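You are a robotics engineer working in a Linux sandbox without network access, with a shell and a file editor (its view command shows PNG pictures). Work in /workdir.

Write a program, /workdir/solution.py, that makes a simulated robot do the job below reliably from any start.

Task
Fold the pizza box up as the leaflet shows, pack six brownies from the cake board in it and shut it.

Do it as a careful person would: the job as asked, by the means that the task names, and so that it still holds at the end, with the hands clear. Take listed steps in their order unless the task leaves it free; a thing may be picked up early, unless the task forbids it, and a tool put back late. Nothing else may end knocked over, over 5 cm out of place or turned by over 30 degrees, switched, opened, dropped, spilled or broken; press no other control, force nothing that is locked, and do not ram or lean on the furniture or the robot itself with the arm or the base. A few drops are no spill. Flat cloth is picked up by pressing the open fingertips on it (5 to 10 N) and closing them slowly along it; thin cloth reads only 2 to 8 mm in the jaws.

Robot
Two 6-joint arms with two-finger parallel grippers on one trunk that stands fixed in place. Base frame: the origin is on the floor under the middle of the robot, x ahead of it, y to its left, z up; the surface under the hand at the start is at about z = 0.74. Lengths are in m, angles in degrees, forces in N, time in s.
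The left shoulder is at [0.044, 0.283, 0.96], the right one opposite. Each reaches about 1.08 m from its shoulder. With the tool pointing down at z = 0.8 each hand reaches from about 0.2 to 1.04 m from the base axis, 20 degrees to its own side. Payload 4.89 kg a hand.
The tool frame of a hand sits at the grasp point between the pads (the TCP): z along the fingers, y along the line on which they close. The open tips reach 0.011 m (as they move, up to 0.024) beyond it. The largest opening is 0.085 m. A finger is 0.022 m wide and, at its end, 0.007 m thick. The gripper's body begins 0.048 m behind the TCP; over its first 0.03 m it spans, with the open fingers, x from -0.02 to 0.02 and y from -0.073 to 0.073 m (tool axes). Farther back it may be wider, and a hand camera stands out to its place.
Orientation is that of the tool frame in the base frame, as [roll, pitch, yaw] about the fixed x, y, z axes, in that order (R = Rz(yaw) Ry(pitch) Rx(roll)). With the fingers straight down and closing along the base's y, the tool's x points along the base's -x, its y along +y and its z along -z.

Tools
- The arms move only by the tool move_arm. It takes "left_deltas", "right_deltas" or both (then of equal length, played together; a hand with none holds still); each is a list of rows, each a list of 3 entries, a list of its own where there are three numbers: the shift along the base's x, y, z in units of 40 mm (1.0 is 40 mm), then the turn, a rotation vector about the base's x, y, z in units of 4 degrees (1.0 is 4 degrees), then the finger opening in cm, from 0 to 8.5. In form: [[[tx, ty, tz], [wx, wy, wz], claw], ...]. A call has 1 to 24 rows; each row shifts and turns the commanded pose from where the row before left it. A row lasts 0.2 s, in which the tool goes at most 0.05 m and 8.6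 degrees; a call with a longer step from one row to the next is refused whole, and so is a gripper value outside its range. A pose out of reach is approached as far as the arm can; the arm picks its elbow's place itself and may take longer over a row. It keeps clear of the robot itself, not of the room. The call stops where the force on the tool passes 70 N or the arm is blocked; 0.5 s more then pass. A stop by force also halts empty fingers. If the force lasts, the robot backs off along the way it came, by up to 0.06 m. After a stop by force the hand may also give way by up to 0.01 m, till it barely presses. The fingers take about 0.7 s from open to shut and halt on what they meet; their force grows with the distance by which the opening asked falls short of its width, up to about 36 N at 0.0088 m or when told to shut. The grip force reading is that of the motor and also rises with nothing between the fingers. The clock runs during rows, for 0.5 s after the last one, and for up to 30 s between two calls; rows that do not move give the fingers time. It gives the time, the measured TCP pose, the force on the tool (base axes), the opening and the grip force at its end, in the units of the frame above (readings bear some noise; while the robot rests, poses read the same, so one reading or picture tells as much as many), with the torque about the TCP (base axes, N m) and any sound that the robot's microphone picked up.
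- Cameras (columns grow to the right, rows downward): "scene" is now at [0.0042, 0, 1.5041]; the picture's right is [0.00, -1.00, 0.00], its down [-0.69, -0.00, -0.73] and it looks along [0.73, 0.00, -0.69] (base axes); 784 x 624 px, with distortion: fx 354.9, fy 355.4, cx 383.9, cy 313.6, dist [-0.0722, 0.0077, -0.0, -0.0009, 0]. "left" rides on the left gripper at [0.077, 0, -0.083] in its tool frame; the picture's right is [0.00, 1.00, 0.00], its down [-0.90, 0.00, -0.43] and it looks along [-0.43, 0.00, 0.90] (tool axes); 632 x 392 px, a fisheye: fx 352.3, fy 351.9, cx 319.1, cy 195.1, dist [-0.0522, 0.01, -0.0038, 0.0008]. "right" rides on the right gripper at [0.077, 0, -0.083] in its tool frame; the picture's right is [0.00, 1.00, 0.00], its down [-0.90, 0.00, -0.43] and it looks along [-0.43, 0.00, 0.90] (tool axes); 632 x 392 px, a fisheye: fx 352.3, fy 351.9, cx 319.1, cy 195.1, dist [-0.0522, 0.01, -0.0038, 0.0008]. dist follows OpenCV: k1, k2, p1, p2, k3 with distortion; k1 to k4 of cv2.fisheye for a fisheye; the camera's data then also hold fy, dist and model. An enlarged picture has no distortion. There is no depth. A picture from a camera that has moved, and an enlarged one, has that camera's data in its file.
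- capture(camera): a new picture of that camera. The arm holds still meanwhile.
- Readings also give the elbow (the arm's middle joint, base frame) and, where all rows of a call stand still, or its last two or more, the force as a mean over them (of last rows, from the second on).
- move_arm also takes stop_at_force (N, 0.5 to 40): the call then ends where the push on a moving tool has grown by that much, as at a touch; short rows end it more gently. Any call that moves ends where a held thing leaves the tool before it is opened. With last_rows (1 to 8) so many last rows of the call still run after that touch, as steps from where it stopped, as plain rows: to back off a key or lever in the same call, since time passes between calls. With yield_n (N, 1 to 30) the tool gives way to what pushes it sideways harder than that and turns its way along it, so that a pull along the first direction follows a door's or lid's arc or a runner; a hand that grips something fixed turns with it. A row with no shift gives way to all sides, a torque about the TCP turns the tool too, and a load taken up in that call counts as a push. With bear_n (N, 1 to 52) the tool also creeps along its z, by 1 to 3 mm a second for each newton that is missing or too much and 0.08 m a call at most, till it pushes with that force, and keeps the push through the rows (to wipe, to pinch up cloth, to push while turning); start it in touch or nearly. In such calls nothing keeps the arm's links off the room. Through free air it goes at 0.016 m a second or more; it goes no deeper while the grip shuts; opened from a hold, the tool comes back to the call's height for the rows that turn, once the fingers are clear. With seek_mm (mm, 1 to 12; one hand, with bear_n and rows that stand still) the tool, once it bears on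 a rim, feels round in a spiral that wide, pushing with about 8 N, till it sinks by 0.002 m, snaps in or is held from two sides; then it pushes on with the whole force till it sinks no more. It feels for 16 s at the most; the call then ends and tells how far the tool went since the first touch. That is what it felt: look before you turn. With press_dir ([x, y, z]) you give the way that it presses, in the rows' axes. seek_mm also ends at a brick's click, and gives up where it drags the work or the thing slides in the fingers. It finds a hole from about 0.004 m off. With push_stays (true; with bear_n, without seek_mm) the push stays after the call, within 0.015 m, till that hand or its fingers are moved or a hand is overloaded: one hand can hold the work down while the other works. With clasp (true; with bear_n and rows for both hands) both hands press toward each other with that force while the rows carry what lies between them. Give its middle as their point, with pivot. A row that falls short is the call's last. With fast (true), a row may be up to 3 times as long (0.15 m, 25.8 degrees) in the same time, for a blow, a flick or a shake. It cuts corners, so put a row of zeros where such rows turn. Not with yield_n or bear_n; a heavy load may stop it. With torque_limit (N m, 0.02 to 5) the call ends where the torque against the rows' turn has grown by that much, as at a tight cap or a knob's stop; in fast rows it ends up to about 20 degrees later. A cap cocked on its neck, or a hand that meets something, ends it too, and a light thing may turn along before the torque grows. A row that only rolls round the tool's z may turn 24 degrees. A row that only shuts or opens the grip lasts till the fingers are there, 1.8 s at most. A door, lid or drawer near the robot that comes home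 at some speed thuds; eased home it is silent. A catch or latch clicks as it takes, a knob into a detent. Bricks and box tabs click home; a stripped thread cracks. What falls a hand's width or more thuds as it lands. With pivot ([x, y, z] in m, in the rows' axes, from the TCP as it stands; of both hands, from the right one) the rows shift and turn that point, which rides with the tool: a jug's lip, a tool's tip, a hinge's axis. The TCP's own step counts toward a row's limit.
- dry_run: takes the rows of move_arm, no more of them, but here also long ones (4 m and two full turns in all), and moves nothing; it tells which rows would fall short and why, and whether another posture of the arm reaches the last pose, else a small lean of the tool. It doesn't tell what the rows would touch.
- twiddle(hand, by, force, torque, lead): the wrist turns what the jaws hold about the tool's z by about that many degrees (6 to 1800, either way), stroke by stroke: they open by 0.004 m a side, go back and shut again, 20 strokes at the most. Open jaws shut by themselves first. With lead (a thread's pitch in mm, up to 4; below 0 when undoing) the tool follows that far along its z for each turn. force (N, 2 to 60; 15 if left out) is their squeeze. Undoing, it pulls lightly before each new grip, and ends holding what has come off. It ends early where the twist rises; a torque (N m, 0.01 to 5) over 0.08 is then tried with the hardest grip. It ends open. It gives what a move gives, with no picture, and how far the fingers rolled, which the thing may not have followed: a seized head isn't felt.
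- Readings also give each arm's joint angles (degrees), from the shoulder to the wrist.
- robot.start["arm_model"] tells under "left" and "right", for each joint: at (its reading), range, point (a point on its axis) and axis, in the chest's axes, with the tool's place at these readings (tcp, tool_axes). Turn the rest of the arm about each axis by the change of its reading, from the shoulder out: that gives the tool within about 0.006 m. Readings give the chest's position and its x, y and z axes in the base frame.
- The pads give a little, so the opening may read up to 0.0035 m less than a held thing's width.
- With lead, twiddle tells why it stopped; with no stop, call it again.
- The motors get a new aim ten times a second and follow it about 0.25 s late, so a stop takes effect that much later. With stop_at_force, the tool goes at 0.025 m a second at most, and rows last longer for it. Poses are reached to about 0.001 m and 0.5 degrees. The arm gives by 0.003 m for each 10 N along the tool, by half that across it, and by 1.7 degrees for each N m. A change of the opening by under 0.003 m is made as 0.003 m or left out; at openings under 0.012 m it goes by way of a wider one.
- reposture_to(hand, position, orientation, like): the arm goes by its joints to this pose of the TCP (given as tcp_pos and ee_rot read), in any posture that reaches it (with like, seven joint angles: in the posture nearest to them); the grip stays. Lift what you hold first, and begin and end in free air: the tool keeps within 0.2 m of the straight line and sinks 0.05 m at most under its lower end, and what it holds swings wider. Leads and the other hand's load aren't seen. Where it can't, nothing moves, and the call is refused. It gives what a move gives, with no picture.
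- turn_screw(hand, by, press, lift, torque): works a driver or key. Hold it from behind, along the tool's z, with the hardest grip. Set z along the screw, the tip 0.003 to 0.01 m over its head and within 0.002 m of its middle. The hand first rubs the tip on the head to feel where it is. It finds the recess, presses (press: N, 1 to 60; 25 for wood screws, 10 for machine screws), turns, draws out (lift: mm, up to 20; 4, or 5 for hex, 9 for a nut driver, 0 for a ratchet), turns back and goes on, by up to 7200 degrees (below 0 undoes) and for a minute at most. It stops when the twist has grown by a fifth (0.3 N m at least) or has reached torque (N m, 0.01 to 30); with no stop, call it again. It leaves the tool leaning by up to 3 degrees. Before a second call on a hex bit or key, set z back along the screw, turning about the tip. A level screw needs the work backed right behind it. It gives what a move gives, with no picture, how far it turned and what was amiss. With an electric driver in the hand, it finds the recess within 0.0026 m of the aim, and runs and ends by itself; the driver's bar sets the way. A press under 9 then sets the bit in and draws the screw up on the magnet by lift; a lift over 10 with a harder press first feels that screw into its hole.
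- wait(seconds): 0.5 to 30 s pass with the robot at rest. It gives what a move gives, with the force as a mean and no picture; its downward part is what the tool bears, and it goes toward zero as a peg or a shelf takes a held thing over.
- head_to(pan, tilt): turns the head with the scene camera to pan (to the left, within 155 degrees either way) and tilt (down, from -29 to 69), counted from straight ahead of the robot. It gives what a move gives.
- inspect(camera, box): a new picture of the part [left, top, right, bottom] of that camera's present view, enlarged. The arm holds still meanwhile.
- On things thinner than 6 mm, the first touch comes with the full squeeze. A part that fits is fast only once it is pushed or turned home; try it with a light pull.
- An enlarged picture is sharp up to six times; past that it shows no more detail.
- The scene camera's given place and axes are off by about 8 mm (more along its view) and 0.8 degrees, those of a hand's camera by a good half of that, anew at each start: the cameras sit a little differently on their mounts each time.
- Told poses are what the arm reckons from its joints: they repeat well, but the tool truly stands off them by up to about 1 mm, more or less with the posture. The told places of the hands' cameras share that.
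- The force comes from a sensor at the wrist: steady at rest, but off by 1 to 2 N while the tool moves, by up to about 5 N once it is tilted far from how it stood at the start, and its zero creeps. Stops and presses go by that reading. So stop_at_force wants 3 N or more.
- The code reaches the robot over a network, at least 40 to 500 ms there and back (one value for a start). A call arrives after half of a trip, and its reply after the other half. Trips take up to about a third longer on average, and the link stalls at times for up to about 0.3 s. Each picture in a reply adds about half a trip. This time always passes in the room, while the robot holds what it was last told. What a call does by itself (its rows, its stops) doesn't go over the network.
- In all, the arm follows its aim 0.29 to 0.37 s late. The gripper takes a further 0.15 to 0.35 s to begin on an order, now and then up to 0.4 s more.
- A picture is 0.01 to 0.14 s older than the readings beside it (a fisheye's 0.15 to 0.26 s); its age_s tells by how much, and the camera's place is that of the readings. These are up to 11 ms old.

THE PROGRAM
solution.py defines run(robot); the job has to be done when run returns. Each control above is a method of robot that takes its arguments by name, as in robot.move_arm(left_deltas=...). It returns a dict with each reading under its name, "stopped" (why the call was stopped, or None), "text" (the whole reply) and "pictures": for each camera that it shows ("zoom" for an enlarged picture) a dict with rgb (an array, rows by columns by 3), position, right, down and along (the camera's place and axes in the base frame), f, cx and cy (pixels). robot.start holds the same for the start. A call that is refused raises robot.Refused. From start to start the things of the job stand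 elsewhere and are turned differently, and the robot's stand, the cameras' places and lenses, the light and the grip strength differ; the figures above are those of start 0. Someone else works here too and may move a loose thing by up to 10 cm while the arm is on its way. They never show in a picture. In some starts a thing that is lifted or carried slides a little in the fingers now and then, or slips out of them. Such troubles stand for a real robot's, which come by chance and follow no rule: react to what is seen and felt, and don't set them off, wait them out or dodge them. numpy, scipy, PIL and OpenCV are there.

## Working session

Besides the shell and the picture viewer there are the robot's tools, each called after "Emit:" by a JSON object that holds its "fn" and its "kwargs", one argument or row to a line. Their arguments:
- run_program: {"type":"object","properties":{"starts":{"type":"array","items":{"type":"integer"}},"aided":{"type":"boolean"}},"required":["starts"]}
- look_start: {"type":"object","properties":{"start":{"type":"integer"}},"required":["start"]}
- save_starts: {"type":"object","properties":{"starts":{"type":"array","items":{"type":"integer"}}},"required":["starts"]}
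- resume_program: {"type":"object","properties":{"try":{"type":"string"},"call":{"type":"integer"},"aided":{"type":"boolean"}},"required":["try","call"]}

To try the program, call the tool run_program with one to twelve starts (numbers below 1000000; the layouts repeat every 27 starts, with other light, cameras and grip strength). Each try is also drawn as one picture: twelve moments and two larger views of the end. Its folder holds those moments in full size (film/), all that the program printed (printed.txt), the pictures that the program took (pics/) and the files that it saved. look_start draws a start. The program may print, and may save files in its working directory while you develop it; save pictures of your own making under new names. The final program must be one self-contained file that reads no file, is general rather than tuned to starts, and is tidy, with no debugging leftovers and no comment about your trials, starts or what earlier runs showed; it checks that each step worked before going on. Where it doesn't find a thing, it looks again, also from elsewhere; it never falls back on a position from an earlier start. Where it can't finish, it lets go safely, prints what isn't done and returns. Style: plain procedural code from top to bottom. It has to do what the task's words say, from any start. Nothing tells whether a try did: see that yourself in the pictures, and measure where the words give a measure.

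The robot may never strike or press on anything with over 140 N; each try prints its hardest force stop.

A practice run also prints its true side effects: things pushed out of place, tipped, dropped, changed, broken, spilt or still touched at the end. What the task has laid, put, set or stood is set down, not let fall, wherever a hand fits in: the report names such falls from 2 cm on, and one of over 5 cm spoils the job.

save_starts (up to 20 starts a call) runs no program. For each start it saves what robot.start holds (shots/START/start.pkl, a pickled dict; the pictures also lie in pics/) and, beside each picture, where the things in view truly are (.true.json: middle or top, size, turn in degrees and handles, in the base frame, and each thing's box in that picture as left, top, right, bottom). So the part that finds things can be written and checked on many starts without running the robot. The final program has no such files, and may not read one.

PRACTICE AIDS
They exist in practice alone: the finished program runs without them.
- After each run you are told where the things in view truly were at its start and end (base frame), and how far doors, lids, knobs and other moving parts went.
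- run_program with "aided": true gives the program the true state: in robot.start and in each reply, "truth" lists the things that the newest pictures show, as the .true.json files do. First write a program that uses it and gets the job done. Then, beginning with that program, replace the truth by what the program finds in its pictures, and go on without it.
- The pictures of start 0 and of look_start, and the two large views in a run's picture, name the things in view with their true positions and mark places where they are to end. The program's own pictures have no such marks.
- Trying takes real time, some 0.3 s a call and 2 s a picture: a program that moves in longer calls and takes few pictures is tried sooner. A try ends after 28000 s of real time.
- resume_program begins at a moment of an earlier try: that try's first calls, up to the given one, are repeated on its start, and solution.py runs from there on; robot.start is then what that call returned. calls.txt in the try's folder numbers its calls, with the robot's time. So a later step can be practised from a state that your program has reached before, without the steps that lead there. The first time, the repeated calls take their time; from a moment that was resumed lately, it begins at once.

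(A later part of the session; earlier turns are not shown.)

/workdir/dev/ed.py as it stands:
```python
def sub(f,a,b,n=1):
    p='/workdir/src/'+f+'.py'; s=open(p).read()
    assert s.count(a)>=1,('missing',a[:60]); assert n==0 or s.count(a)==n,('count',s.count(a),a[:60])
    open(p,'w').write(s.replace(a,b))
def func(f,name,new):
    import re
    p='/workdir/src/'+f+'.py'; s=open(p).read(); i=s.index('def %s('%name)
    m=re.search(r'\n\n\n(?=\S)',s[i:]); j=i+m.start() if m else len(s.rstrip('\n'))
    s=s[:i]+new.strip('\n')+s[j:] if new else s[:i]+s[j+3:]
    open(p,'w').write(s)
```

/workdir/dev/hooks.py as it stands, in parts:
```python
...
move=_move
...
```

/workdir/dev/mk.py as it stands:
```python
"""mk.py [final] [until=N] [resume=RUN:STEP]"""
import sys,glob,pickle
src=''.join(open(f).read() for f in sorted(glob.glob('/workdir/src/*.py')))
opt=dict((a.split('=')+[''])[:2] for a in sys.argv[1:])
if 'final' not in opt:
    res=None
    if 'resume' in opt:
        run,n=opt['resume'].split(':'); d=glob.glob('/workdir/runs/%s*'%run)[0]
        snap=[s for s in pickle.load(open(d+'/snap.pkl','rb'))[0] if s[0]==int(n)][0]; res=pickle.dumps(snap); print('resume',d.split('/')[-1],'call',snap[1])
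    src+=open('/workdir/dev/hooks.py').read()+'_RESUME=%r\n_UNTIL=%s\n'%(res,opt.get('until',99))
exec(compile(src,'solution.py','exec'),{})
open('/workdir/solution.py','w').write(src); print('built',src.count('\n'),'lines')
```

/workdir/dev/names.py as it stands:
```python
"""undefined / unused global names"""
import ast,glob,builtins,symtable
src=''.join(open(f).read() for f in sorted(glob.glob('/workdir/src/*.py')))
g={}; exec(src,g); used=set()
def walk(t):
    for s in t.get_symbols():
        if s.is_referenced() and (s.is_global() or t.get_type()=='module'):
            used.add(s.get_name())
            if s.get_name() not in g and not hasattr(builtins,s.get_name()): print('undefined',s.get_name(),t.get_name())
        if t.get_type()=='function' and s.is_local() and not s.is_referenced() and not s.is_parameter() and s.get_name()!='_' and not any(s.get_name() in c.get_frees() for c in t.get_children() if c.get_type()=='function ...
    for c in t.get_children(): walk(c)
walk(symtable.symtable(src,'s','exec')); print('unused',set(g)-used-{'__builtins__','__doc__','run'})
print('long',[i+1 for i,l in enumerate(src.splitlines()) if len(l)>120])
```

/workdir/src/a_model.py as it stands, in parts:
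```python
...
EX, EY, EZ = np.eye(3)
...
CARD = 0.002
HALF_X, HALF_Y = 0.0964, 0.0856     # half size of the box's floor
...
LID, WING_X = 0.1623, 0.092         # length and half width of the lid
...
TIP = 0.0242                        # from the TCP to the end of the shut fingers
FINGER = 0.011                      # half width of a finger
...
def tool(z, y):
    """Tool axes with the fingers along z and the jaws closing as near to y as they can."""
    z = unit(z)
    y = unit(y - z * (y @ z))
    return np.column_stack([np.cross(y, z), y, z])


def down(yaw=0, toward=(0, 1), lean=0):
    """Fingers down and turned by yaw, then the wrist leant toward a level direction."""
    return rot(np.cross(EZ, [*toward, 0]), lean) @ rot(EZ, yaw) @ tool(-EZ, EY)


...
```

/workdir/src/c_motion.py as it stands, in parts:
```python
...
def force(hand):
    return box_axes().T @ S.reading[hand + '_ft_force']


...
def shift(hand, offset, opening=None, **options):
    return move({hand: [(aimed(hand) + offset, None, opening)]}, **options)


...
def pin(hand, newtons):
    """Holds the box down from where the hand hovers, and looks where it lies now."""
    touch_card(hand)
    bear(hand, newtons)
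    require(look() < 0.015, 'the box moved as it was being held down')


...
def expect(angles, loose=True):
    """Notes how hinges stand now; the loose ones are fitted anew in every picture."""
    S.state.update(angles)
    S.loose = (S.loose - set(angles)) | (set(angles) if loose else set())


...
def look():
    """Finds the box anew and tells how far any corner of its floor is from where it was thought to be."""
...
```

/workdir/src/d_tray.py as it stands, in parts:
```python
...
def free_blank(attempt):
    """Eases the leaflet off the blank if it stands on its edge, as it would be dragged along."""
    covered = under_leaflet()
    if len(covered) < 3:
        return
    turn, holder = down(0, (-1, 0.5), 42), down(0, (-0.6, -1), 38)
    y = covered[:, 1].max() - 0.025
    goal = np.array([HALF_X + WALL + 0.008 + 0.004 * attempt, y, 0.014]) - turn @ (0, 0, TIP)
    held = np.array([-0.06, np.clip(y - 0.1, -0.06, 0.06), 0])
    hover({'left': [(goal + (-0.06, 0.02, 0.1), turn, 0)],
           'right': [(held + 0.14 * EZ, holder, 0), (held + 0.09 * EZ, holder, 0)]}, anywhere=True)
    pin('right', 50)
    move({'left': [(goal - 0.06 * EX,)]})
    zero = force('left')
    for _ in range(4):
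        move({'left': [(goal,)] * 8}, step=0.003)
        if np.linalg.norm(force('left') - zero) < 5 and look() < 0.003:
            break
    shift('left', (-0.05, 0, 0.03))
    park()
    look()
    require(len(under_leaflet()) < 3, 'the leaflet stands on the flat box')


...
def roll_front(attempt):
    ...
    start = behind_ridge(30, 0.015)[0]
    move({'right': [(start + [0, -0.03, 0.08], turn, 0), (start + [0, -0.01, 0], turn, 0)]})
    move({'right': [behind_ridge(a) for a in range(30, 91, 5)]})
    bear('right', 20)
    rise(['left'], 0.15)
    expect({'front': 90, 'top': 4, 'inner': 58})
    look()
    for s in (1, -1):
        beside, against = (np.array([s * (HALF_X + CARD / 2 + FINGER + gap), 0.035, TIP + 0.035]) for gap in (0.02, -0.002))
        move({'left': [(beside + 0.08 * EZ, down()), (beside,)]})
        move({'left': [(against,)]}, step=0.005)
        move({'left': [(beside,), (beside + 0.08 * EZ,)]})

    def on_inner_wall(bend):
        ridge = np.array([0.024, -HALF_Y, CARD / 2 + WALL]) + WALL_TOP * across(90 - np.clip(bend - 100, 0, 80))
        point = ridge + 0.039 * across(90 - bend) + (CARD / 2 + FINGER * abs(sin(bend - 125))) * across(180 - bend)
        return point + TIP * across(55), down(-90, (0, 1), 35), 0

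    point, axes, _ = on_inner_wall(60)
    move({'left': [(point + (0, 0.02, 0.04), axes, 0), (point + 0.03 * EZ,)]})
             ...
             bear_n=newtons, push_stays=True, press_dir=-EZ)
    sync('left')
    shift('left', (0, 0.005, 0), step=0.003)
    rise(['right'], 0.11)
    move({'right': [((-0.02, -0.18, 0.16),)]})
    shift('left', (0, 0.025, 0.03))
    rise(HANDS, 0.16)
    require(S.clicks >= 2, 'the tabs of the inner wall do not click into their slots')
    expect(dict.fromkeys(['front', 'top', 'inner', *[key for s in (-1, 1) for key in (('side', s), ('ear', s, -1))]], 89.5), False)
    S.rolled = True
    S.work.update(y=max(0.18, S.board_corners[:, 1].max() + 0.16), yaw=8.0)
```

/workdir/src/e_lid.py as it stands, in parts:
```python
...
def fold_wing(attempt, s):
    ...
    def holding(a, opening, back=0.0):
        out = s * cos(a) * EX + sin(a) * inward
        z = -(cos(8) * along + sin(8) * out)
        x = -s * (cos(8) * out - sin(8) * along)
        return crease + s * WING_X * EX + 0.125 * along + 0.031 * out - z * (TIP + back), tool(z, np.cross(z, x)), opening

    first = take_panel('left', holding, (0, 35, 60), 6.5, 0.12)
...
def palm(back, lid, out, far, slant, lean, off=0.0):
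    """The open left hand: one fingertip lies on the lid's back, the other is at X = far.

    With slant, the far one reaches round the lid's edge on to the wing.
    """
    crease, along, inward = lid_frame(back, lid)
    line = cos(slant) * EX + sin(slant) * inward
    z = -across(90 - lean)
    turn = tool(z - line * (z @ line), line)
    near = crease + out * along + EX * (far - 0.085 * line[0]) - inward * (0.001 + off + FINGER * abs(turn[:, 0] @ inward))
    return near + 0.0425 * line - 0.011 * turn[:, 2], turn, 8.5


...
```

```bash
cd /workdir && cat > /tmp/e.py <<'EOF'
exec(open('/workdir/dev/ed.py').read())
sub('d_tray',"""        beside, against = (np.array([s * (HALF_X + CARD / 2 + FINGER + gap), 0.035, TIP + 0.035]) for gap in (0.02, -0.002))
        move({'left': [(beside + 0.08 * EZ, down()), (beside,)]})
        move({'left': [(against,)]}, step=0.005)
""","""        beside = np.array([s * (HALF_X + CARD / 2 + FINGER + 0.02), 0.035, TIP + 0.035])
        move({'left': [(beside + 0.08 * EZ, down()), (beside,)]})
        move({'left': [(beside - s * 0.022 * EX,)]}, step=0.005)
""")
sub('d_tray',"""    expect(dict.fromkeys(['front', 'top', 'inner', *[key for s in (-1, 1) for key in (('side', s), ('ear', s, -1))]], 89.5), False)
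""","""    locked = ('front', 'top', 'inner', ('side', -1), ('side', 1), ('ear', -1, -1), ('ear', 1, -1))
    expect(dict.fromkeys(locked, 89.5), False)
""")
sub('e_lid',"""        return crease + s * WING_X * EX + 0.125 * along + 0.031 * out - z * (TIP + back), tool(z, np.cross(z, x)), opening
""","""        corner = crease + s * WING_X * EX + 0.125 * along + 0.031 * out
        return corner - z * (TIP + back), tool(z, np.cross(z, x)), opening
""")
sub('e_lid',"""    near = crease + out * along + EX * (far - 0.085 * line[0]) - inward * (0.001 + off + FINGER * abs(turn[:, 0] @ inward))
""","""    room = 0.001 + off + FINGER * abs(turn[:, 0] @ inward)
    near = crease + out * along + EX * (far - 0.085 * line[0]) - inward * room
""")
sub('d_tray',"""    pin('right', 50)
    move({'left': [(goal - 0.06 * EX,)]})
    zero = force('left')
    for _ in range(4):
        move({'left': [(goal,)] * 8}, step=0.003)
        if np.linalg.norm(force('left') - zero) < 5 and look() < 0.003:
            break
    shift('left', (-0.05, 0, 0.03))
""","""    pin('right', 40)
    move({'left': [(goal - 0.06 * EX,)]})
    move({'left': [(goal,)]}, step=0.003, stop_at_force=12)
    shift('left', (-0.05, 0, 0.03))
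""")
EOF
python3 /tmp/e.py && python3 dev/mk.py && python3 dev/names.py | tail -1; python3 -c "
done=[*range(20),27,33,37,38,43,*range(47,54),70]
print(sorted(set(d%27 for d in done)))"; ls runs | sed -E 's/_start/ /' | awk '$1>=52 && $1<=61{print $1":"$2"("$2%27")"}' | tr '\n' ' '
```

```text
built 1587 lines
long []
[0, 1, 2, 3, 4, 5, 6, 7, 8, 9, 10, 11, 12, 13, 14, 15, 16, 17, 18, 19, 20, 21, 22, 23, 24, 25, 26]
052:11(11) 052:2(2) 052:5(5) 053:12(12) 053:13(13) 053:15(15) 053:4(4) 053:7(7) 053:9(9) 054:15(15) 055:1(1) 055:14(14) 055:16(16) 055:17(17) 055:18(18) 055:19(19) 055:3(3) 055:8(8) 056:43(16) 056:47(20) 056:48(21) 056:49(22) 056:50(23) 056:51(24) 056:52(25) 056:53(26) 057:43(16) 058:43(16) 059:43(16) 060:43(16) 061:27(0) 061:33(6) 061:37(10) 061:38(11) 061:43(16) 061:70(16) 
```

Emit:
{"fn": "run_program", "kwargs": {
  "starts": [70,108,109,110,111,112,113,114],
  "aided": true
}}

```text
start 70: the program ran to its end; ended at 1159 s after 552 calls; force stops 0; side effects: none; picture: runs/071_start70/film.png
truly, at the start (base frame, m): pizza box middle [0.794, 0.219, 0.741], turned -14.0 degrees; brownie middle [0.806, -0.036, 0.76], turned -98.0 degrees; pizza box inside top [0.795, 0.22, 0.742], turned -14.0 degrees; brownie middle [0.795, -0.114, 0.76], turned -98.0 degrees; brownie middle [0.885, -0.047, 0.76], turned -94.0 degrees; brownie middle [0.716, -0.103, 0.76], turned -99.0 degrees; brownie middle [0.875, -0.124, 0.76], turned -98.0 degrees; brownie middle [0.727, -0.026, 0.76], turned -94.0 degrees; pizza box left back ear middle [0.701, 0.355, 0.741], turned to 0.0 degrees (shut 90.0, open 0.0); pizza box left lid wing middle [0.737, 0.462, 0.741], turned to 0.0 degrees (shut 90.0, open 0.0); pizza box left side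 middle [0.675, 0.247, 0.741], turned to -0.0 degrees (shut 90.0, open 0.0); pizza box back wall middle [0.82, 0.327, 0.741], turned to -0.0 degrees (shut 90.0, open 0.0); pizza box lid middle [0.846, 0.432, 0.741], turned to 0.0 degrees (shut 90.0, open 0.0); pizza box left front ear middle [0.649, 0.138, 0.741], turned to -0.0 degrees (shut 90.0, open 0.0); cake board middle [0.801, -0.075, 0.745], turned -98.0 degrees; pizza box lid flap middle [0.87, 0.532, 0.741], turned to 0.0 degrees (shut 90.0, open 0.0)
truly, at the end (base frame, m): pizza box middle [0.758, 0.124, 0.741], turned -1.0 degrees; brownie middle [0.791, 0.178, 0.752], turned -91.0 degrees; pizza box inside top [0.758, 0.125, 0.742], turned -1.0 degrees; brownie middle [0.724, 0.179, 0.752], turned -91.0 degrees; brownie middle [0.79, 0.13, 0.752], turned -90.0 degrees; brownie middle [0.724, 0.131, 0.752], turned -91.0 degrees; brownie middle [0.789, 0.082, 0.752], turned -91.0 degrees; brownie middle [0.723, 0.082, 0.752], turned -91.0 degrees; folded teal t-shirt middle [0.835, -0.3, 0.771], turned -89.0 degrees
truly, parts that move: pizza box left back ear turns from 90 (shut) to 0 (open) degrees: 0 at the start, -75.3 to 172 on the way, 92.5 at the end; pizza box left lid wing turns from 90 (shut) to 0 (open) degrees: 0 at the start, -0.6 to 109.1 on the way, 88.1 at the end; pizza box left side turns from 90 (shut) to 0 (open) degrees: -0 at the start, -1.2 to 161.4 on the way, 90.2 at the end; pizza box back wall turns from 90 (shut) to 0 (open) degrees: -0 at the start, -1.2 to 90.5 on the way, 90.5 at the end; pizza box lid turns from 90 (shut) to 0 (open) degrees: 0 at the start, -0.3 to 92.1 on the way, 92.1 at the end; pizza box left front ear turns from 90 (shut) to 0 (open) degrees: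 -0 at the start, -75.4 to 157.3 on the way, 89.6 at the end; pizza box lid flap turns from 90 (shut) to 0 (open) degrees: 0 at the start, -0.7 to 124.8 on the way, 88.2 at the end; pizza box front wall turns from 90 (shut) to 0 (open) degrees: -0 at the start, -3.3 to 91.4 on the way, 89.5 at the end
The box is folded, packed with six brownies and shut.

start 108: the program ran to its end; ended at 839 s after 503 calls; force stops 0; side effects: none; picture: runs/071_start108/film.png
truly, at the start (base frame, m): pizza box middle [0.789, 0.133, 0.741], turned -18.0 degrees; brownie middle [0.786, -0.273, 0.76], turned -98.0 degrees; pizza box inside top [0.79, 0.134, 0.742], turned -18.0 degrees; brownie middle [0.795, -0.195, 0.76], turned -97.0 degrees; brownie middle [0.716, -0.185, 0.76], turned -93.0 degrees; brownie middle [0.874, -0.205, 0.76], turned -93.0 degrees; brownie middle [0.706, -0.263, 0.76], turned -99.0 degrees; brownie middle [0.865, -0.282, 0.76], turned -97.0 degrees; pizza box left side middle [0.672, 0.171, 0.741], turned to 0.0 degrees (shut 90.0, open 0.0); pizza box left back ear middle [0.707, 0.276, 0.741], turned to 0.0 degrees (shut 90.0, open 0.0); pizza box left front ear middle [0.638, 0.064, 0.741], turned to -0.0 degrees (shut 90.0, open 0.0); folded teal t-shirt middle [0.785, -0.45, 0.771], turned -89.0 degrees; pizza box back wall middle [0.824, 0.239, 0.741], turned to -0.0 degrees (shut 90.0, open 0.0); pizza box front wall middle [0.754, 0.026, 0.741], turned to -0.0 degrees (shut 90.0, open 0.0); pizza box wall top middle [0.745, -0.002, 0.741], turned to -0.0 degrees (shut 90.0, open 0.0); pizza box left lid wing middle [0.751, 0.38, 0.741], turned to 0.0 degrees (shut 90.0, open 0.0)
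truly, at the end (base frame, m): pizza box middle [0.722, -0.033, 0.741], turned 0.0 degrees; brownie middle [0.754, 0.021, 0.752], turned -90.0 degrees; pizza box inside top [0.722, -0.031, 0.742], turned 0.0 degrees; brownie middle [0.688, 0.021, 0.752], turned -89.0 degrees; brownie middle [0.754, -0.027, 0.752], turned -89.0 degrees; brownie middle [0.688, -0.028, 0.752], turned -89.0 degrees; brownie middle [0.754, -0.076, 0.752], turned -90.0 degrees; brownie middle [0.688, -0.076, 0.752], turned -89.0 degrees; folded teal t-shirt middle [0.785, -0.45, 0.771], turned -89.0 degrees; folded teal t-shirt middle [0.795, -0.446, 0.75], turned -91.0 degrees
truly, parts that move: pizza box left side turns from 90 (shut) to 0 (open) degrees: 0 at the start, -0.1 to 160.6 on the way, 90 at the end; pizza box left back ear turns from 90 (shut) to 0 (open) degrees: 0 at the start, -71.3 to 172 on the way, 90.1 at the end; pizza box left front ear turns from 90 (shut) to 0 (open) degrees: -0 at the start, -71.4 to 157.9 on the way, 89.6 at the end; pizza box back wall turns from 90 (shut) to 0 (open) degrees: -0 at the start, -1 to 90.5 on the way, 90.2 at the end; pizza box front wall turns from 90 (shut) to 0 (open) degrees: -0 at the start, -3.3 to 90.7 on the way, 89.5 at the end; pizza box wall top turns from 90 (shut) to 0 (open) degrees: -0 at the start, -0.1 to 91 on the way, 84.4 at the end; pizza box left lid wing turns from 90 (shut) to 0 (open) degrees: 0 at the start, -0.3 to 108.8 on the way, 88.1 at the end; pizza box inner wall turns from 90 (shut) to 0 (open) degrees: -0 at the start, -0.4 to 132.6 on the way, 94.8 at the end
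The box is folded, packed with six brownies and shut.

start 109: the program ran to its end; ended at 858 s after 531 calls; force stops 0; side effects: none; picture: runs/071_start109/film.png
truly, at the start (base frame, m): pizza box middle [0.798, 0.13, 0.741], turned 15.0 degrees; brownie middle [0.637, -0.247, 0.76], turned -101.0 degrees; pizza box inside top [0.798, 0.131, 0.742], turned 15.0 degrees; brownie middle [0.729, -0.184, 0.76], turned -100.0 degrees; brownie middle [0.794, -0.274, 0.76], turned -100.0 degrees; brownie middle [0.716, -0.261, 0.76], turned -100.0 degrees; brownie middle [0.807, -0.197, 0.76], turned -96.0 degrees; brownie middle [0.65, -0.17, 0.76], turned -96.0 degrees; pizza box left back ear middle [0.651, 0.206, 0.741], turned to 0.0 degrees (shut 90.0, open 0.0); pizza box left side middle [0.679, 0.098, 0.741], turned to 0.0 degrees (shut 90.0, open 0.0); pizza box left lid wing middle [0.631, 0.316, 0.741], turned to 0.0 degrees (shut 90.0, open 0.0); folded teal t-shirt middle [0.735, -0.449, 0.771], turned -89.0 degrees; pizza box left front ear middle [0.709, -0.01, 0.741], turned to -0.0 degrees (shut 90.0, open 0.0); folded teal t-shirt middle [0.745, -0.445, 0.75], turned -91.0 degrees; cake board middle [0.722, -0.222, 0.745], turned -100.0 degrees; pizza box back wall middle [0.769, 0.238, 0.741], turned to -0.0 degrees (shut 90.0, open 0.0)
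truly, at the end (base frame, m): pizza box middle [0.703, -0.017, 0.741], turned -1.0 degrees; brownie middle [0.738, 0.037, 0.752], turned -91.0 degrees; pizza box inside top [0.703, -0.015, 0.742], turned -1.0 degrees; brownie middle [0.671, 0.038, 0.752], turned -91.0 degrees; brownie middle [0.737, -0.012, 0.752], turned -91.0 degrees; brownie middle [0.67, -0.011, 0.752], turned -91.0 degrees; brownie middle [0.736, -0.06, 0.752], turned -91.0 degrees; brownie middle [0.67, -0.059, 0.752], turned -90.0 degrees; folded teal t-shirt middle [0.735, -0.449, 0.771], turned -89.0 degrees; folded teal t-shirt middle [0.745, -0.445, 0.75], turned -91.0 degrees; cake board middle [0.722, -0.222, 0.745], turned -100.0 degrees
truly, parts that move: pizza box left back ear turns from 90 (shut) to 0 (open) degrees: 0 at the start, -70.1 to 172 on the way, 90 at the end; pizza box left side turns from 90 (shut) to 0 (open) degrees: 0 at the start, 0 to 160.2 on the way, 89.4 at the end; pizza box left lid wing turns from 90 (shut) to 0 (open) degrees: 0 at the start, 0 to 109.8 on the way, 88 at the end; pizza box left front ear turns from 90 (shut) to 0 (open) degrees: -0 at the start, -70.2 to 158 on the way, 89.6 at the end; pizza box back wall turns from 90 (shut) to 0 (open) degrees: -0 at the start, -1 to 90.5 on the way, 90.3 at the end; pizza box lid flap turns from 90 (shut) to 0 (open) degrees: 0 at the start, 0 to 125 on the way, 88.3 at the end; pizza box lid turns from 90 (shut) to 0 (open) degrees: 0 at the start, -0.5 to 92 on the way, 92 at the end; pizza box front wall turns from 90 (shut) to 0 (open) degrees: -0 at the start, -2.8 to 90.6 on the way, 89.5 at the end
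The box is folded, packed with six brownies and shut.

start 110: the program ran to its end; ended at 883 s after 531 calls; force stops 0; side effects: none; picture: runs/071_start110/film.png
truly, at the start (base frame, m): pizza box middle [0.82, 0.238, 0.741], turned 27.0 degrees; brownie middle [0.725, -0.06, 0.76], turned -86.0 degrees; pizza box inside top [0.82, 0.24, 0.742], turned 27.0 degrees; brownie middle [0.886, -0.135, 0.76], turned -89.0 degrees; brownie middle [0.805, -0.059, 0.76], turned -89.0 degrees; brownie middle [0.885, -0.057, 0.76], turned -86.0 degrees; brownie middle [0.726, -0.138, 0.76], turned -91.0 degrees; brownie middle [0.806, -0.137, 0.76], turned -90.0 degrees; folded teal t-shirt middle [0.785, -0.299, 0.771], turned -89.0 degrees; folded teal t-shirt middle [0.795, -0.295, 0.75], turned -91.0 degrees; pizza box left back ear middle [0.661, 0.281, 0.741], turned to 0.0 degrees (shut 90.0, open 0.0); pizza box left lid wing middle [0.617, 0.384, 0.741], turned to 0.0 degrees (shut 90.0, open 0.0); pizza box left side middle [0.712, 0.182, 0.741], turned to 0.0 degrees (shut 90.0, open 0.0); pizza box back wall middle [0.769, 0.338, 0.741], turned to -0.0 degrees (shut 90.0, open 0.0); cake board middle [0.805, -0.098, 0.745], turned -89.0 degrees; pizza box lid middle [0.719, 0.433, 0.741], turned to 0.0 degrees (shut 90.0, open 0.0)
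truly, at the end (base frame, m): pizza box middle [0.725, 0.088, 0.741], turned -2.0 degrees; pizza box inside top [0.725, 0.09, 0.742], turned -2.0 degrees; folded teal t-shirt middle [0.785, -0.299, 0.771], turned -89.0 degrees; folded teal t-shirt middle [0.795, -0.295, 0.75], turned -91.0 degrees
truly, parts that move: pizza box left back ear turns from 90 (shut) to 0 (open) degrees: 0 at the start, -73.9 to 172 on the way, 90 at the end; pizza box left lid wing turns from 90 (shut) to 0 (open) degrees: 0 at the start, 0 to 109.4 on the way, 88 at the end; pizza box left side turns from 90 (shut) to 0 (open) degrees: 0 at the start, -0.1 to 161.1 on the way, 89.4 at the end; pizza box back wall turns from 90 (shut) to 0 (open) degrees: -0 at the start, -1 to 90.5 on the way, 90.5 at the end; pizza box lid turns from 90 (shut) to 0 (open) degrees: 0 at the start, -0.1 to 92 on the way, 92 at the end; pizza box lid flap turns from 90 (shut) to 0 (open) degrees: -0 at the start, -1.6 to 124.2 on the way, 88.4 at the end; pizza box right lid wing turns from 90 (shut) to 0 (open) degrees: 0 at the start, 0 to 109.7 on the way, 88 at the end; pizza box left front ear turns from 90 (shut) to 0 (open) degrees: -0 at the start, -74 to 158.2 on the way, 89.6 at the end
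The box is folded, packed with six brownies and shut.

start 111: the program ran to its end; ended at 841 s after 518 calls; force stops 0; side effects: none; picture: runs/071_start111/film.png
truly, at the start (base frame, m): pizza box middle [0.75, 0.19, 0.741], turned 8.0 degrees; brownie middle [0.688, -0.129, 0.76], turned -95.0 degrees; pizza box inside top [0.749, 0.191, 0.742], turned 8.0 degrees; brownie middle [0.768, -0.135, 0.76], turned -94.0 degrees; brownie middle [0.614, -0.046, 0.76], turned -90.0 degrees; brownie middle [0.774, -0.057, 0.76], turned -91.0 degrees; brownie middle [0.694, -0.052, 0.76], turned -94.0 degrees; brownie middle [0.609, -0.124, 0.76], turned -96.0 degrees; pizza box left side middle [0.628, 0.172, 0.741], turned to 0.0 degrees (shut 90.0, open 0.0); pizza box left back ear middle [0.613, 0.283, 0.741], turned to 0.0 degrees (shut 90.0, open 0.0); pizza box back wall middle [0.734, 0.301, 0.741], turned to -0.0 degrees (shut 90.0, open 0.0); pizza box left front ear middle [0.644, 0.061, 0.741], turned to -0.0 degrees (shut 90.0, open 0.0); pizza box front wall middle [0.765, 0.079, 0.741], turned to -0.0 degrees (shut 90.0, open 0.0); pizza box wall top middle [0.77, 0.05, 0.741], turned to -0.0 degrees (shut 90.0, open 0.0); pizza box right side middle [0.871, 0.207, 0.741], turned to 0.0 degrees (shut 90.0, open 0.0); pizza box inner wall middle [0.774, 0.022, 0.741], turned to -0.0 degrees (shut 90.0, open 0.0)
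truly, at the end (base frame, m): pizza box middle [0.701, 0.102, 0.741], turned 0.0 degrees; brownie middle [0.735, 0.155, 0.752], turned -90.0 degrees; pizza box inside top [0.701, 0.103, 0.742], turned 0.0 degrees; brownie middle [0.735, 0.106, 0.752], turned -89.0 degrees; brownie middle [0.735, 0.059, 0.752], turned -90.0 degrees; brownie middle [0.669, 0.058, 0.752], turned -89.0 degrees; folded teal t-shirt middle [0.735, -0.3, 0.771], turned -89.0 degrees; folded teal t-shirt middle [0.745, -0.296, 0.75], turned -91.0 degrees
truly, parts that move: pizza box left side turns from 90 (shut) to 0 (open) degrees: 0 at the start, 0 to 161.7 on the way, 89.4 at the end; pizza box left back ear turns from 90 (shut) to 0 (open) degrees: 0 at the start, -76.4 to 172 on the way, 90 at the end; pizza box back wall turns from 90 (shut) to 0 (open) degrees: -0 at the start, -1.1 to 90.5 on the way, 90.2 at the end; pizza box left front ear turns from 90 (shut) to 0 (open) degrees: -0 at the start, -76.5 to 157.5 on the way, 89.6 at the end; pizza box front wall turns from 90 (shut) to 0 (open) degrees: -0 at the start, -3.6 to 90.6 on the way, 89.5 at the end; pizza box wall top turns from 90 (shut) to 0 (open) degrees: -0 at the start, -0.1 to 91.2 on the way, 85.6 at the end; pizza box right side turns from 90 (shut) to 0 (open) degrees: 0 at the start, 0 to 160.3 on the way, 89.3 at the end; pizza box inner wall turns from 90 (shut) to 0 (open) degrees: -0 at the start, -0 to 118 on the way, 93.6 at the end
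The box is folded, packed with six brownies and shut.

start 112: the program ran to its end; ended at 966 s after 524 calls; force stops 0; side effects: none; picture: runs/071_start112/film.png
truly, at the start (base frame, m): pizza box middle [0.784, 0.187, 0.741], turned 7.0 degrees; brownie middle [0.85, -0.183, 0.76], turned -96.0 degrees; pizza box inside top [0.784, 0.189, 0.742], turned 7.0 degrees; brownie middle [0.691, -0.166, 0.76], turned -98.0 degrees; brownie middle [0.699, -0.089, 0.76], turned -92.0 degrees; brownie middle [0.779, -0.097, 0.76], turned -96.0 degrees; brownie middle [0.858, -0.105, 0.76], turned -93.0 degrees; brownie middle [0.771, -0.175, 0.76], turned -97.0 degrees; pizza box left side middle [0.663, 0.173, 0.741], turned to 0.0 degrees (shut 90.0, open 0.0); pizza box left back ear middle [0.65, 0.284, 0.741], turned to 0.0 degrees (shut 90.0, open 0.0); pizza box left front ear middle [0.676, 0.062, 0.741], turned to -0.0 degrees (shut 90.0, open 0.0); folded teal t-shirt middle [0.785, -0.35, 0.771], turned -89.0 degrees; pizza box left lid wing middle [0.646, 0.396, 0.741], turned to 0.0 degrees (shut 90.0, open 0.0); pizza box back wall middle [0.771, 0.298, 0.741], turned to -0.0 degrees (shut 90.0, open 0.0); folded teal t-shirt middle [0.795, -0.346, 0.75], turned -91.0 degrees; pizza box front wall middle [0.797, 0.076, 0.741], turned to -0.0 degrees (shut 90.0, open 0.0)
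truly, at the end (base frame, m): pizza box middle [0.725, 0.061, 0.741], turned -1.0 degrees; brownie middle [0.76, 0.114, 0.752], turned -90.0 degrees; pizza box inside top [0.725, 0.062, 0.742], turned -1.0 degrees; brownie middle [0.759, 0.065, 0.752], turned -91.0 degrees; brownie middle [0.758, 0.018, 0.752], turned -91.0 degrees; folded teal t-shirt middle [0.785, -0.35, 0.771], turned -89.0 degrees; folded teal t-shirt middle [0.795, -0.346, 0.75], turned -91.0 degrees
truly, parts that move: pizza box left side turns from 90 (shut) to 0 (open) degrees: 0 at the start, -0.1 to 161.4 on the way, 89.3 at the end; pizza box left back ear turns from 90 (shut) to 0 (open) degrees: 0 at the start, -75.2 to 172 on the way, 90.8 at the end; pizza box left front ear turns from 90 (shut) to 0 (open) degrees: -0 at the start, -75.3 to 158 on the way, 89.6 at the end; pizza box left lid wing turns from 90 (shut) to 0 (open) degrees: 0 at the start, 0 to 109.2 on the way, 88 at the end; pizza box back wall turns from 90 (shut) to 0 (open) degrees: -0 at the start, -1.3 to 90.5 on the way, 90.1 at the end; pizza box front wall turns from 90 (shut) to 0 (open) degrees: -0 at the start, -3.7 to 90.6 on the way, 89.5 at the end; pizza box lid flap turns from 90 (shut) to 0 (open) degrees: 0 at the start, -0.8 to 124.6 on the way, 88.1 at the end; pizza box lid turns from 90 (shut) to 0 (open) degrees: 0 at the start, 0 to 92.2 on the way, 92.2 at the end
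The box is folded, packed with six brownies and shut.

start 113: the program ran to its end; ended at 837 s after 495 calls; force stops 0; side effects: none; picture: runs/071_start113/film.png
truly, at the start (base frame, m): pizza box middle [0.81, 0.323, 0.741], turned 11.0 degrees; brownie middle [0.802, -0.085, 0.76], turned -91.0 degrees; pizza box inside top [0.809, 0.325, 0.742], turned 11.0 degrees; brownie middle [0.642, -0.083, 0.76], turned -93.0 degrees; brownie middle [0.722, -0.084, 0.76], turned -91.0 degrees; brownie middle [0.643, -0.005, 0.76], turned -87.0 degrees; brownie middle [0.723, -0.006, 0.76], turned -91.0 degrees; brownie middle [0.803, -0.007, 0.76], turned -87.0 degrees; pizza box left back ear middle [0.669, 0.41, 0.741], turned to 0.0 degrees (shut 90.0, open 0.0); pizza box left side middle [0.689, 0.301, 0.741], turned to 0.0 degrees (shut 90.0, open 0.0); folded teal t-shirt middle [0.735, -0.25, 0.771], turned -89.0 degrees; cake board middle [0.722, -0.045, 0.745], turned -91.0 degrees; pizza box left lid wing middle [0.658, 0.522, 0.741], turned to 0.0 degrees (shut 90.0, open 0.0); folded teal t-shirt middle [0.745, -0.246, 0.75], turned -91.0 degrees; pizza box left front ear middle [0.71, 0.191, 0.741], turned to -0.0 degrees (shut 90.0, open 0.0); pizza box back wall middle [0.789, 0.434, 0.741], turned to -0.0 degrees (shut 90.0, open 0.0)
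truly, at the end (base frame, m): pizza box middle [0.702, 0.146, 0.741], turned 0.0 degrees; brownie middle [0.734, 0.2, 0.752], turned -90.0 degrees; pizza box inside top [0.702, 0.147, 0.742], turned 0.0 degrees; brownie middle [0.668, 0.199, 0.752], turned -90.0 degrees; brownie middle [0.735, 0.151, 0.752], turned -90.0 degrees; brownie middle [0.669, 0.15, 0.752], turned -90.0 degrees; brownie middle [0.735, 0.103, 0.752], turned -90.0 degrees; brownie middle [0.669, 0.103, 0.752], turned -89.0 degrees; folded teal t-shirt middle [0.735, -0.25, 0.771], turned -89.0 degrees; pizza box left back ear middle [0.634, 0.229, 0.768], turned to 89.7 degrees (shut 90.0, open 0.0); folded teal t-shirt middle [0.745, -0.246, 0.75], turned -91.0 degrees
truly, parts that move: pizza box left back ear turns from 90 (shut) to 0 (open) degrees: 0 at the start, -76.6 to 171.4 on the way, 89.7 at the end; pizza box left side turns from 90 (shut) to 0 (open) degrees: 0 at the start, 0 to 161.8 on the way, 89.4 at the end; pizza box left lid wing turns from 90 (shut) to 0 (open) degrees: 0 at the start, 0 to 109.3 on the way, 88 at the end; pizza box left front ear turns from 90 (shut) to 0 (open) degrees: -0 at the start, -76.6 to 158.1 on the way, 89.6 at the end; pizza box back wall turns from 90 (shut) to 0 (open) degrees: -0 at the start, -1.2 to 90.5 on the way, 90.5 at the end; pizza box lid turns from 90 (shut) to 0 (open) degrees: 0 at the start, -0.1 to 92.1 on the way, 92.1 at the end; pizza box lid flap turns from 90 (shut) to 0 (open) degrees: 0 at the start, -0.9 to 124.3 on the way, 88.2 at the end; pizza box front wall turns from 90 (shut) to 0 (open) degrees: -0 at the start, -3.9 to 90.6 on the way, 89.5 at the end
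The box is folded, packed with six brownies and shut.

start 114: the program ran to its end; ended at 1049 s after 551 calls; force stops 0; side effects: none; picture: runs/071_start114/film.png
truly, at the start (base frame, m): pizza box middle [0.77, 0.166, 0.741], turned -30.0 degrees; brownie middle [0.804, -0.133, 0.76], turned -87.0 degrees; pizza box inside top [0.771, 0.168, 0.742], turned -30.0 degrees; brownie middle [0.644, -0.132, 0.76], turned -86.0 degrees; brownie middle [0.724, -0.21, 0.76], turned -91.0 degrees; brownie middle [0.804, -0.211, 0.76], turned -90.0 degrees; brownie middle [0.724, -0.132, 0.76], turned -90.0 degrees; brownie middle [0.644, -0.21, 0.76], turned -92.0 degrees; pizza box left front ear middle [0.608, 0.13, 0.741], turned to -0.0 degrees (shut 90.0, open 0.0); cake board middle [0.724, -0.171, 0.745], turned -90.0 degrees; folded teal t-shirt middle [0.735, -0.4, 0.771], turned -89.0 degrees; pizza box left side middle [0.663, 0.228, 0.741], turned to 0.0 degrees (shut 90.0, open 0.0); folded teal t-shirt middle [0.745, -0.396, 0.75], turned -91.0 degrees; pizza box wall top middle [0.7, 0.044, 0.741], turned to -0.0 degrees (shut 90.0, open 0.0); pizza box front wall middle [0.714, 0.069, 0.741], turned to -0.0 degrees (shut 90.0, open 0.0); pizza box inner wall middle [0.685, 0.019, 0.741], turned to -0.0 degrees (shut 90.0, open 0.0)
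truly, at the end (base frame, m): pizza box middle [0.703, 0.013, 0.741], turned 0.0 degrees; brownie middle [0.736, 0.066, 0.752], turned -90.0 degrees; pizza box inside top [0.703, 0.014, 0.742], turned 0.0 degrees; brownie middle [0.671, 0.067, 0.752], turned -91.0 degrees; brownie middle [0.735, 0.018, 0.752], turned -90.0 degrees; brownie middle [0.669, 0.018, 0.752], turned -89.0 degrees; brownie middle [0.734, -0.03, 0.752], turned -90.0 degrees; brownie middle [0.669, -0.03, 0.752], turned -90.0 degrees; folded teal t-shirt middle [0.735, -0.4, 0.771], turned -89.0 degrees; folded teal t-shirt middle [0.745, -0.396, 0.75], turned -91.0 degrees
truly, parts that move: pizza box left front ear turns from 90 (shut) to 0 (open) degrees: -0 at the start, -74.7 to 154.9 on the way, 89.6 at the end; pizza box left side turns from 90 (shut) to 0 (open) degrees: 0 at the start, 0 to 161.3 on the way, 90.7 at the end; pizza box wall top turns from 90 (shut) to 0 (open) degrees: -0 at the start, -0.1 to 92.6 on the way, 85.2 at the end; pizza box front wall turns from 90 (shut) to 0 (open) degrees: -0 at the start, -3.4 to 91.3 on the way, 89.5 at the end; pizza box inner wall turns from 90 (shut) to 0 (open) degrees: -0 at the start, -0 to 140.9 on the way, 94 at the end; pizza box left lid wing turns from 90 (shut) to 0 (open) degrees: 0 at the start, 0 to 108.4 on the way, 88.1 at the end; pizza box left back ear turns from 90 (shut) to 0 (open) degrees: 0 at the start, -74.6 to 172 on the way, 91.4 at the end; pizza box right front ear turns from 90 (shut) to 0 (open) degrees: -0 at the start, -45.2 to 156.9 on the way, 89.6 at the end
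The box is folded, packed with six brownies and shut.
```

```bash
cd /workdir; W=170 ./g 071 '^FAIL|NOMATCH|Error|^END'
```

```text
== runs/071_start108
END bw=90 fw=90 iw=95 lbe=90 lfe=90 llw=88 ls=90 l=92 lf=88 rbe=90 rfe=90 rlw=88 rs=89 wt=84 [([34, 55, 12], 0), ([-32, 55, 12], 0), ([34, 7, 12], 0), ([-32, 6, 12], 0), 
== runs/071_start109
END bw=90 fw=90 iw=94 lbe=90 lfe=90 llw=88 ls=89 l=92 lf=88 rbe=90 rfe=90 rlw=88 rs=89 wt=85 [([35, 54, 12], 0), ([-32, 53, 12], 0), ([35, 5, 12], 0), ([-32, 4, 12], 0), 
== runs/071_start110
 LOOK 29 place_blank:803/slide_blank NOMATCH box(30.9 10.6 10.7) q0 | true 
END bw=90 fw=90 iw=94 lbe=90 lfe=90 llw=88 ls=89 l=92 lf=88 rbe=90 rfe=90 rlw=88 rs=89 wt=86 [([33, 55, 12], 0), ([-32, 54, 12], 0), ([35, 7, 12], 0), ([-32, 6, 12], 0), 
== runs/071_start111
END bw=90 fw=90 iw=94 lbe=90 lfe=90 llw=88 ls=89 l=92 lf=88 rbe=90 rfe=90 rlw=88 rs=89 wt=86 [([33, 56, 12], 0), ([-33, 56, 12], 0), ([34, 7, 12], 0), ([-32, 6, 12], 0), 
== runs/071_start112
FAIL 25 pack_brownie ((-0.033, -0.043, -0.047),) 0 call 459 a brownie slipped from the fingers | iw=95 wt=84 box(-0.4 1.3 -0.2)
END bw=90 fw=90 iw=95 lbe=91 lfe=90 llw=88 ls=89 l=92 lf=88 rbe=91 rfe=90 rlw=88 rs=89 wt=84 [([34, 55, 12], 0), ([-33, 53, 12], 0), ([34, 6, 12], 0), ([-33, 5, 12], 0), 
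== runs/071_start113
END bw=90 fw=90 iw=93 lbe=90 lfe=90 llw=88 ls=89 l=92 lf=88 rbe=90 rfe=90 rlw=88 rs=89 wt=86 [([32, 55, 12], 0), ([-34, 53, 12], 0), ([33, 6, 12], 0), ([-33, 4, 12], 0), 
== runs/071_start114
FAIL 5 fold_side (1,) 0 call 117 a side does not come up | lfe=-36 ls=84 rs=6 box(1.6 -1.1 -0.0)
END bw=90 fw=90 iw=94 lbe=91 lfe=90 llw=88 ls=91 l=92 lf=88 rbe=92 rfe=90 rlw=88 rs=91 wt=85 [([34, 54, 12], 0), ([-31, 54, 12], 0), ([34, 6, 12], 0), ([-32, 5, 12], 0), 
== runs/071_start70
FAIL 24 pack_brownie ((0.033, -0.043, -0.047),) 0 call 453 a brownie slipped from the fingers | iw=94 wt=85 box(1.1 2.3 -0.4)
END bw=90 fw=90 iw=94 lbe=92 lfe=90 llw=88 ls=90 l=92 lf=88 rbe=93 rfe=90 rlw=88 rs=91 wt=85 [([33, 56, 12], 0), ([-34, 55, 12], 0), ([33, 8, 12], 0), ([-33, 7, 12], 0), 
```

```bash
cd /workdir; cp -r src keep/src_071; for s in 112 70; do echo == $s; grep -B16 -A14 '^FAIL' runs/071_start$s/log.txt | sed -E 's/ +/ /g; s/\[ /[/g; s/ \]/]/g; s/iw=[0-9]+ wt=[0-9]+//' | cut -c1-200; done
```

```text
== 112
 BR 434 pack_brownie:1300/survey 0.19 [([34, -43, 2], -1), ([-33, -226, 10], -9)]
STEP 24 pack_brownie ((0.033, -0.043, -0.047),) call 434 t809 (0.723 0.061 0.2) box(-0.5 1.2 -0.2) llw=55 l=6 lf=63 wt=84
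 m 435 pack_brownie:1269/survey r[-65. -465.2 219.9] F[-0.5 0.4 -0.1] w63.7 llw=55 l=6 lf=63 wt=84 box(-0.5 1.2 -0.2)
 LOOK 436 pack_brownie:1269/survey ok box(-0.4 1.3 -0.2) q353 back=13 lid=6 q353 back=13 lid=6 | true llw=55 l=6 lf=63 wt=84
 BR 437 pack_brownie:1269/survey 0.14 [([-33, 52, 2], 3), ([34, 53, 2], 5), ([34, -43, 2], -1), ([34, 6, 2], 1), ([-32, 6, 2], 1)]
 BR 438 pack_brownie:1269/survey 0.19 [([34, -43, 2], -1), ([-33, -226, 10], -9)]
 m 439 pack_brownie:1280/pick_up r[-33.3 -226.7 133.1] F[-0.4 0.7 -0.3] w63.7  box(-0.4 1.3 -0.2)
 BR 440 pack_brownie:1280/pick_up 0.15 [([-33, -226, 10], -9)]
 m 441 pack_brownie:1280/pick_up r[-33.2 -226.6 63.4] F[-0.9 0.6 0.1] w63.7  box(-0.4 1.3 -0.2)
 m 442 pack_brownie:1280/pick_up r[-32.8 -226.3 32.9] F[-1.1 -0.3 -0.3] w63.7  box(-0.4 1.3 -0.2)
 m 443 pack_brownie:1280/pick_up r[-32.8 -226.4 33.] F[-0.9 0. -0.4] w49.0  box(-0.4 1.3 -0.2)
 m 444 pack_brownie:1280/pick_up r[-32.8 -226.3 33.3] F[-0.8 -0.3 0.2] w42.5  box(-0.4 1.3 -0.2)
 HOLD pack_brownie:1280/pick_up [0.6, 1.2, 1.7, 1.1] 0.0425
 m 451 pack_brownie:1282/carry r[-32.8 -226.7 90.6] F[-0.7 0.2 -0.5] w51.5 STOP 4 (right hand): the held thing left the tool; the comma  box(-0.4 1.3 -0.2)
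 HOLD pack_brownie:1282/carry [0.1, 0.2, 0.0, 0.0] 0.0515
 HOLD pack_brownie:1292 [0.1, 0.1, 0.0, 0.2] 0.0515
FAIL 25 pack_brownie ((-0.033, -0.043, -0.047),) 0 call 459 a brownie slipped from the fingers |  box(-0.4 1.3 -0.2)
 m 460 clear_hands:1406/rise r[-33.2 -226.7 220.3] F[0.2 -0.2 -0.5] w41.8  box(-0.4 1.3 -0.2)
 m 461 clear_hands:1409/park l[-171.2 489. 309.4] F[-0.3 -0.8 0.5] w29.9 r[-176.6 -560.3 310.2] F[-0.5 1. -0.5] w41.8 llw=55 l=6 lf=63 box(-0.4 1.3 -0.2)
 LOOK 462 recover:1414/look_round ok box(-0.6 1.1 -0.2) q345 back=13 lid=7 | true llw=55 l=6 lf=63
 LOOK 463 recover:1414/look_round ok box(-0.4 1.3 -0.2) q352 back=13 lid=6 q353 back=13 lid=6 | true llw=55 l=6 lf=63
 m 464 pack_brownie:1269/survey r[-65.3 -464.8 219.6] F[-1.2 0. -0.6] w64.4 llw=55 l=6 lf=63 wt=84 box(-0.4 1.3 -0.2)
 LOOK 465 pack_brownie:1269/survey ok box(-0.4 1.2 -0.2) q354 back=13 lid=6 q353 back=13 lid=6 | true llw=55 l=6 lf=63 wt=84
 BR 466 pack_brownie:1269/survey 0.14 [([-33, 52, 2], 3), ([34, 53, 2], 5), ([34, -43, 2], -1), ([34, 6, 2], 1), ([-32, 6, 2], 3)]
 BR 467 pack_brownie:1269/survey 0.19 [([34, -43, 2], -1), ([-35, -228, 10], -13)]
 m 468 pack_brownie:1280/pick_up r[-35.8 -227.2 133.2] F[-0.2 0.2 0.3] w64.4  box(-0.4 1.2 -0.2)
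 BR 469 pack_brownie:1280/pick_up 0.15 [([-35, -228, 10], -13)]
 m 470 pack_brownie:1280/pick_up r[-35.3 -228.5 62.8] F[-0.6 0.1 0.5] w64.4  box(-0.4 1.2 -0.2)
 m 471 pack_brownie:1280/pick_up r[-34.5 -228.5 32.7] F[-0.5 0.9 -0.1] w64.4  box(-0.4 1.2 -0.2)
 m 472 pack_brownie:1280/pick_up r[-34.5 -228.5 32.9] F[-0.6 1. 0.1] w49.7  box(-0.4 1.2 -0.2)
 m 473 pack_brownie:1280/pick_up r[-34.5 -228.5 33.1] F[-0.5 0.9 0.6] w42.5  box(-0.4 1.2 -0.2)
== 70
 BR 428 pack_brownie:1300/survey 0.19 [([-31, -152, 10], -5), ([-43, -230, 10], -11)]
STEP 23 pack_brownie ((-0.033, 0.006, -0.006),) call 428 t916 (0.756 0.126 0.4) box(1.1 2.1 -0.4) llw=55 l=6 lf=64 wt=85
 m 429 pack_brownie:1269/survey r[-99.4 -470.9 219.9] F[1.1 -0. 0.5] w64.0 llw=55 l=6 lf=64 wt=85 box(1.1 2.1 -0.4)
 LOOK 430 pack_brownie:1269/survey ok box(1.1 2.3 -0.4) q389 back=13 lid=4 q389 back=13 lid=4 | true llw=55 l=6 lf=64 wt=85
 BR 431 pack_brownie:1269/survey 0.14 [([33, 54, 2], 3), ([-32, 53, 2], -5), ([33, 7, 2], 1), ([-31, 7, 2], 5)]
 BR 432 pack_brownie:1269/survey 0.19 [([-31, -152, 10], -5), ([-43, -230, 10], -11)]
 m 433 pack_brownie:1280/pick_up r[-31.9 -151.6 134.6] F[0.7 0.1 0.] w64.0  box(1.1 2.3 -0.4)
 BR 434 pack_brownie:1280/pick_up 0.15 [([-31, -152, 10], -5), ([-43, -230, 10], -11)]
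 m 435 pack_brownie:1280/pick_up r[-30.5 -151.6 63.3] F[0.5 -0.1 0.7] w64.0  box(1.1 2.3 -0.4)
 m 436 pack_brownie:1280/pick_up r[-30.9 -151.5 32.7] F[0.7 0.2 0.5] w64.0  box(1.1 2.3 -0.4)
 m 437 pack_brownie:1280/pick_up r[-30.9 -151.5 32.8] F[0.5 0.3 0.7] w48.7  box(1.1 2.3 -0.4)
 m 438 pack_brownie:1280/pick_up r[-30.8 -151.6 33.3] F[0.5 -0.3 3.7] w38.9  box(1.1 2.3 -0.4)
 HOLD pack_brownie:1280/pick_up [1.7, 0.8, 1.3, 0.7] 0.0389
 m 445 pack_brownie:1282/carry r[-30.6 -151.5 90.] F[1. 0.6 0.3] w41.6 STOP 4 (right hand): the held thing left the tool; the comma  box(1.1 2.3 -0.4)
 HOLD pack_brownie:1282/carry [0.1, 0.1, 0.1, 0.1] 0.0416
 HOLD pack_brownie:1292 [0.0, 0.0, 0.0, 0.1] 0.0416
FAIL 24 pack_brownie ((0.033, -0.043, -0.047),) 0 call 453 a brownie slipped from the fingers |  box(1.1 2.3 -0.4)
 m 454 clear_hands:1404/jaws r[-30.6 -151.5 90.] F[0.8 0.2 0.3] w50.4  box(1.1 2.3 -0.4)
 m 455 clear_hands:1406/rise r[-30.5 -151.6 219.8] F[0.9 -0. 0.] w50.4  box(1.1 2.3 -0.4)
 m 456 clear_hands:1409/park l[-201.9 426. 309.8] F[0.2 -0.5 0.3] w30.0 r[-211.8 -625.5 309.7] F[1. 0.5 0.3] w50.4 llw=55 l=6 lf=64 box(1.1 2.3 -0.4)
 LOOK 457 recover:1414/look_round ok box(0.7 1.9 -0.5) q358 back=13 lid=4 | true llw=55 l=6 lf=64
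 LOOK 458 recover:1414/look_round ok box(1.1 2.2 -0.4) q390 back=13 lid=4 q389 back=13 lid=4 | true llw=55 l=6 lf=64
 m 459 pack_brownie:1269/survey r[-99.5 -471.5 220.] F[0.8 0.3 1.2] w64.5 llw=55 l=6 lf=64 wt=85 box(1.1 2.2 -0.4)
 LOOK 460 pack_brownie:1269/survey ok box(1.1 2.3 -0.4) q388 back=13 lid=4 q386 back=13 lid=4 | true llw=55 l=6 lf=64 wt=85
 BR 461 pack_brownie:1269/survey 0.14 [([33, 54, 2], 3), ([-32, 53, 2], -5), ([33, 7, 2], 1), ([-31, 7, 2], 5)]
 BR 462 pack_brownie:1269/survey 0.19 [([-43, -230, 10], -11), ([-32, -152, 10], -5)]
 m 463 pack_brownie:1280/pick_up r[-32.2 -151.5 133.5] F[1.4 -0.9 0.6] w64.5  box(1.1 2.3 -0.4)
 BR 464 pack_brownie:1280/pick_up 0.15 [([-32, -152, 10], -5), ([-43, -230, 10], -11)]
 m 465 pack_brownie:1280/pick_up r[-32.3 -152.9 63.1] F[1.2 0.5 0.6] w64.5  box(1.1 2.3 -0.4)
 m 466 pack_brownie:1280/pick_up r[-32.1 -152.5 32.8] F[1.2 0.4 0.7] w64.5  box(1.1 2.3 -0.4)
 m 467 pack_brownie:1280/pick_up r[-32.2 -152.5 32.8] F[1.2 0.3 0.6] w49.6  box(1.1 2.3 -0.4)
```

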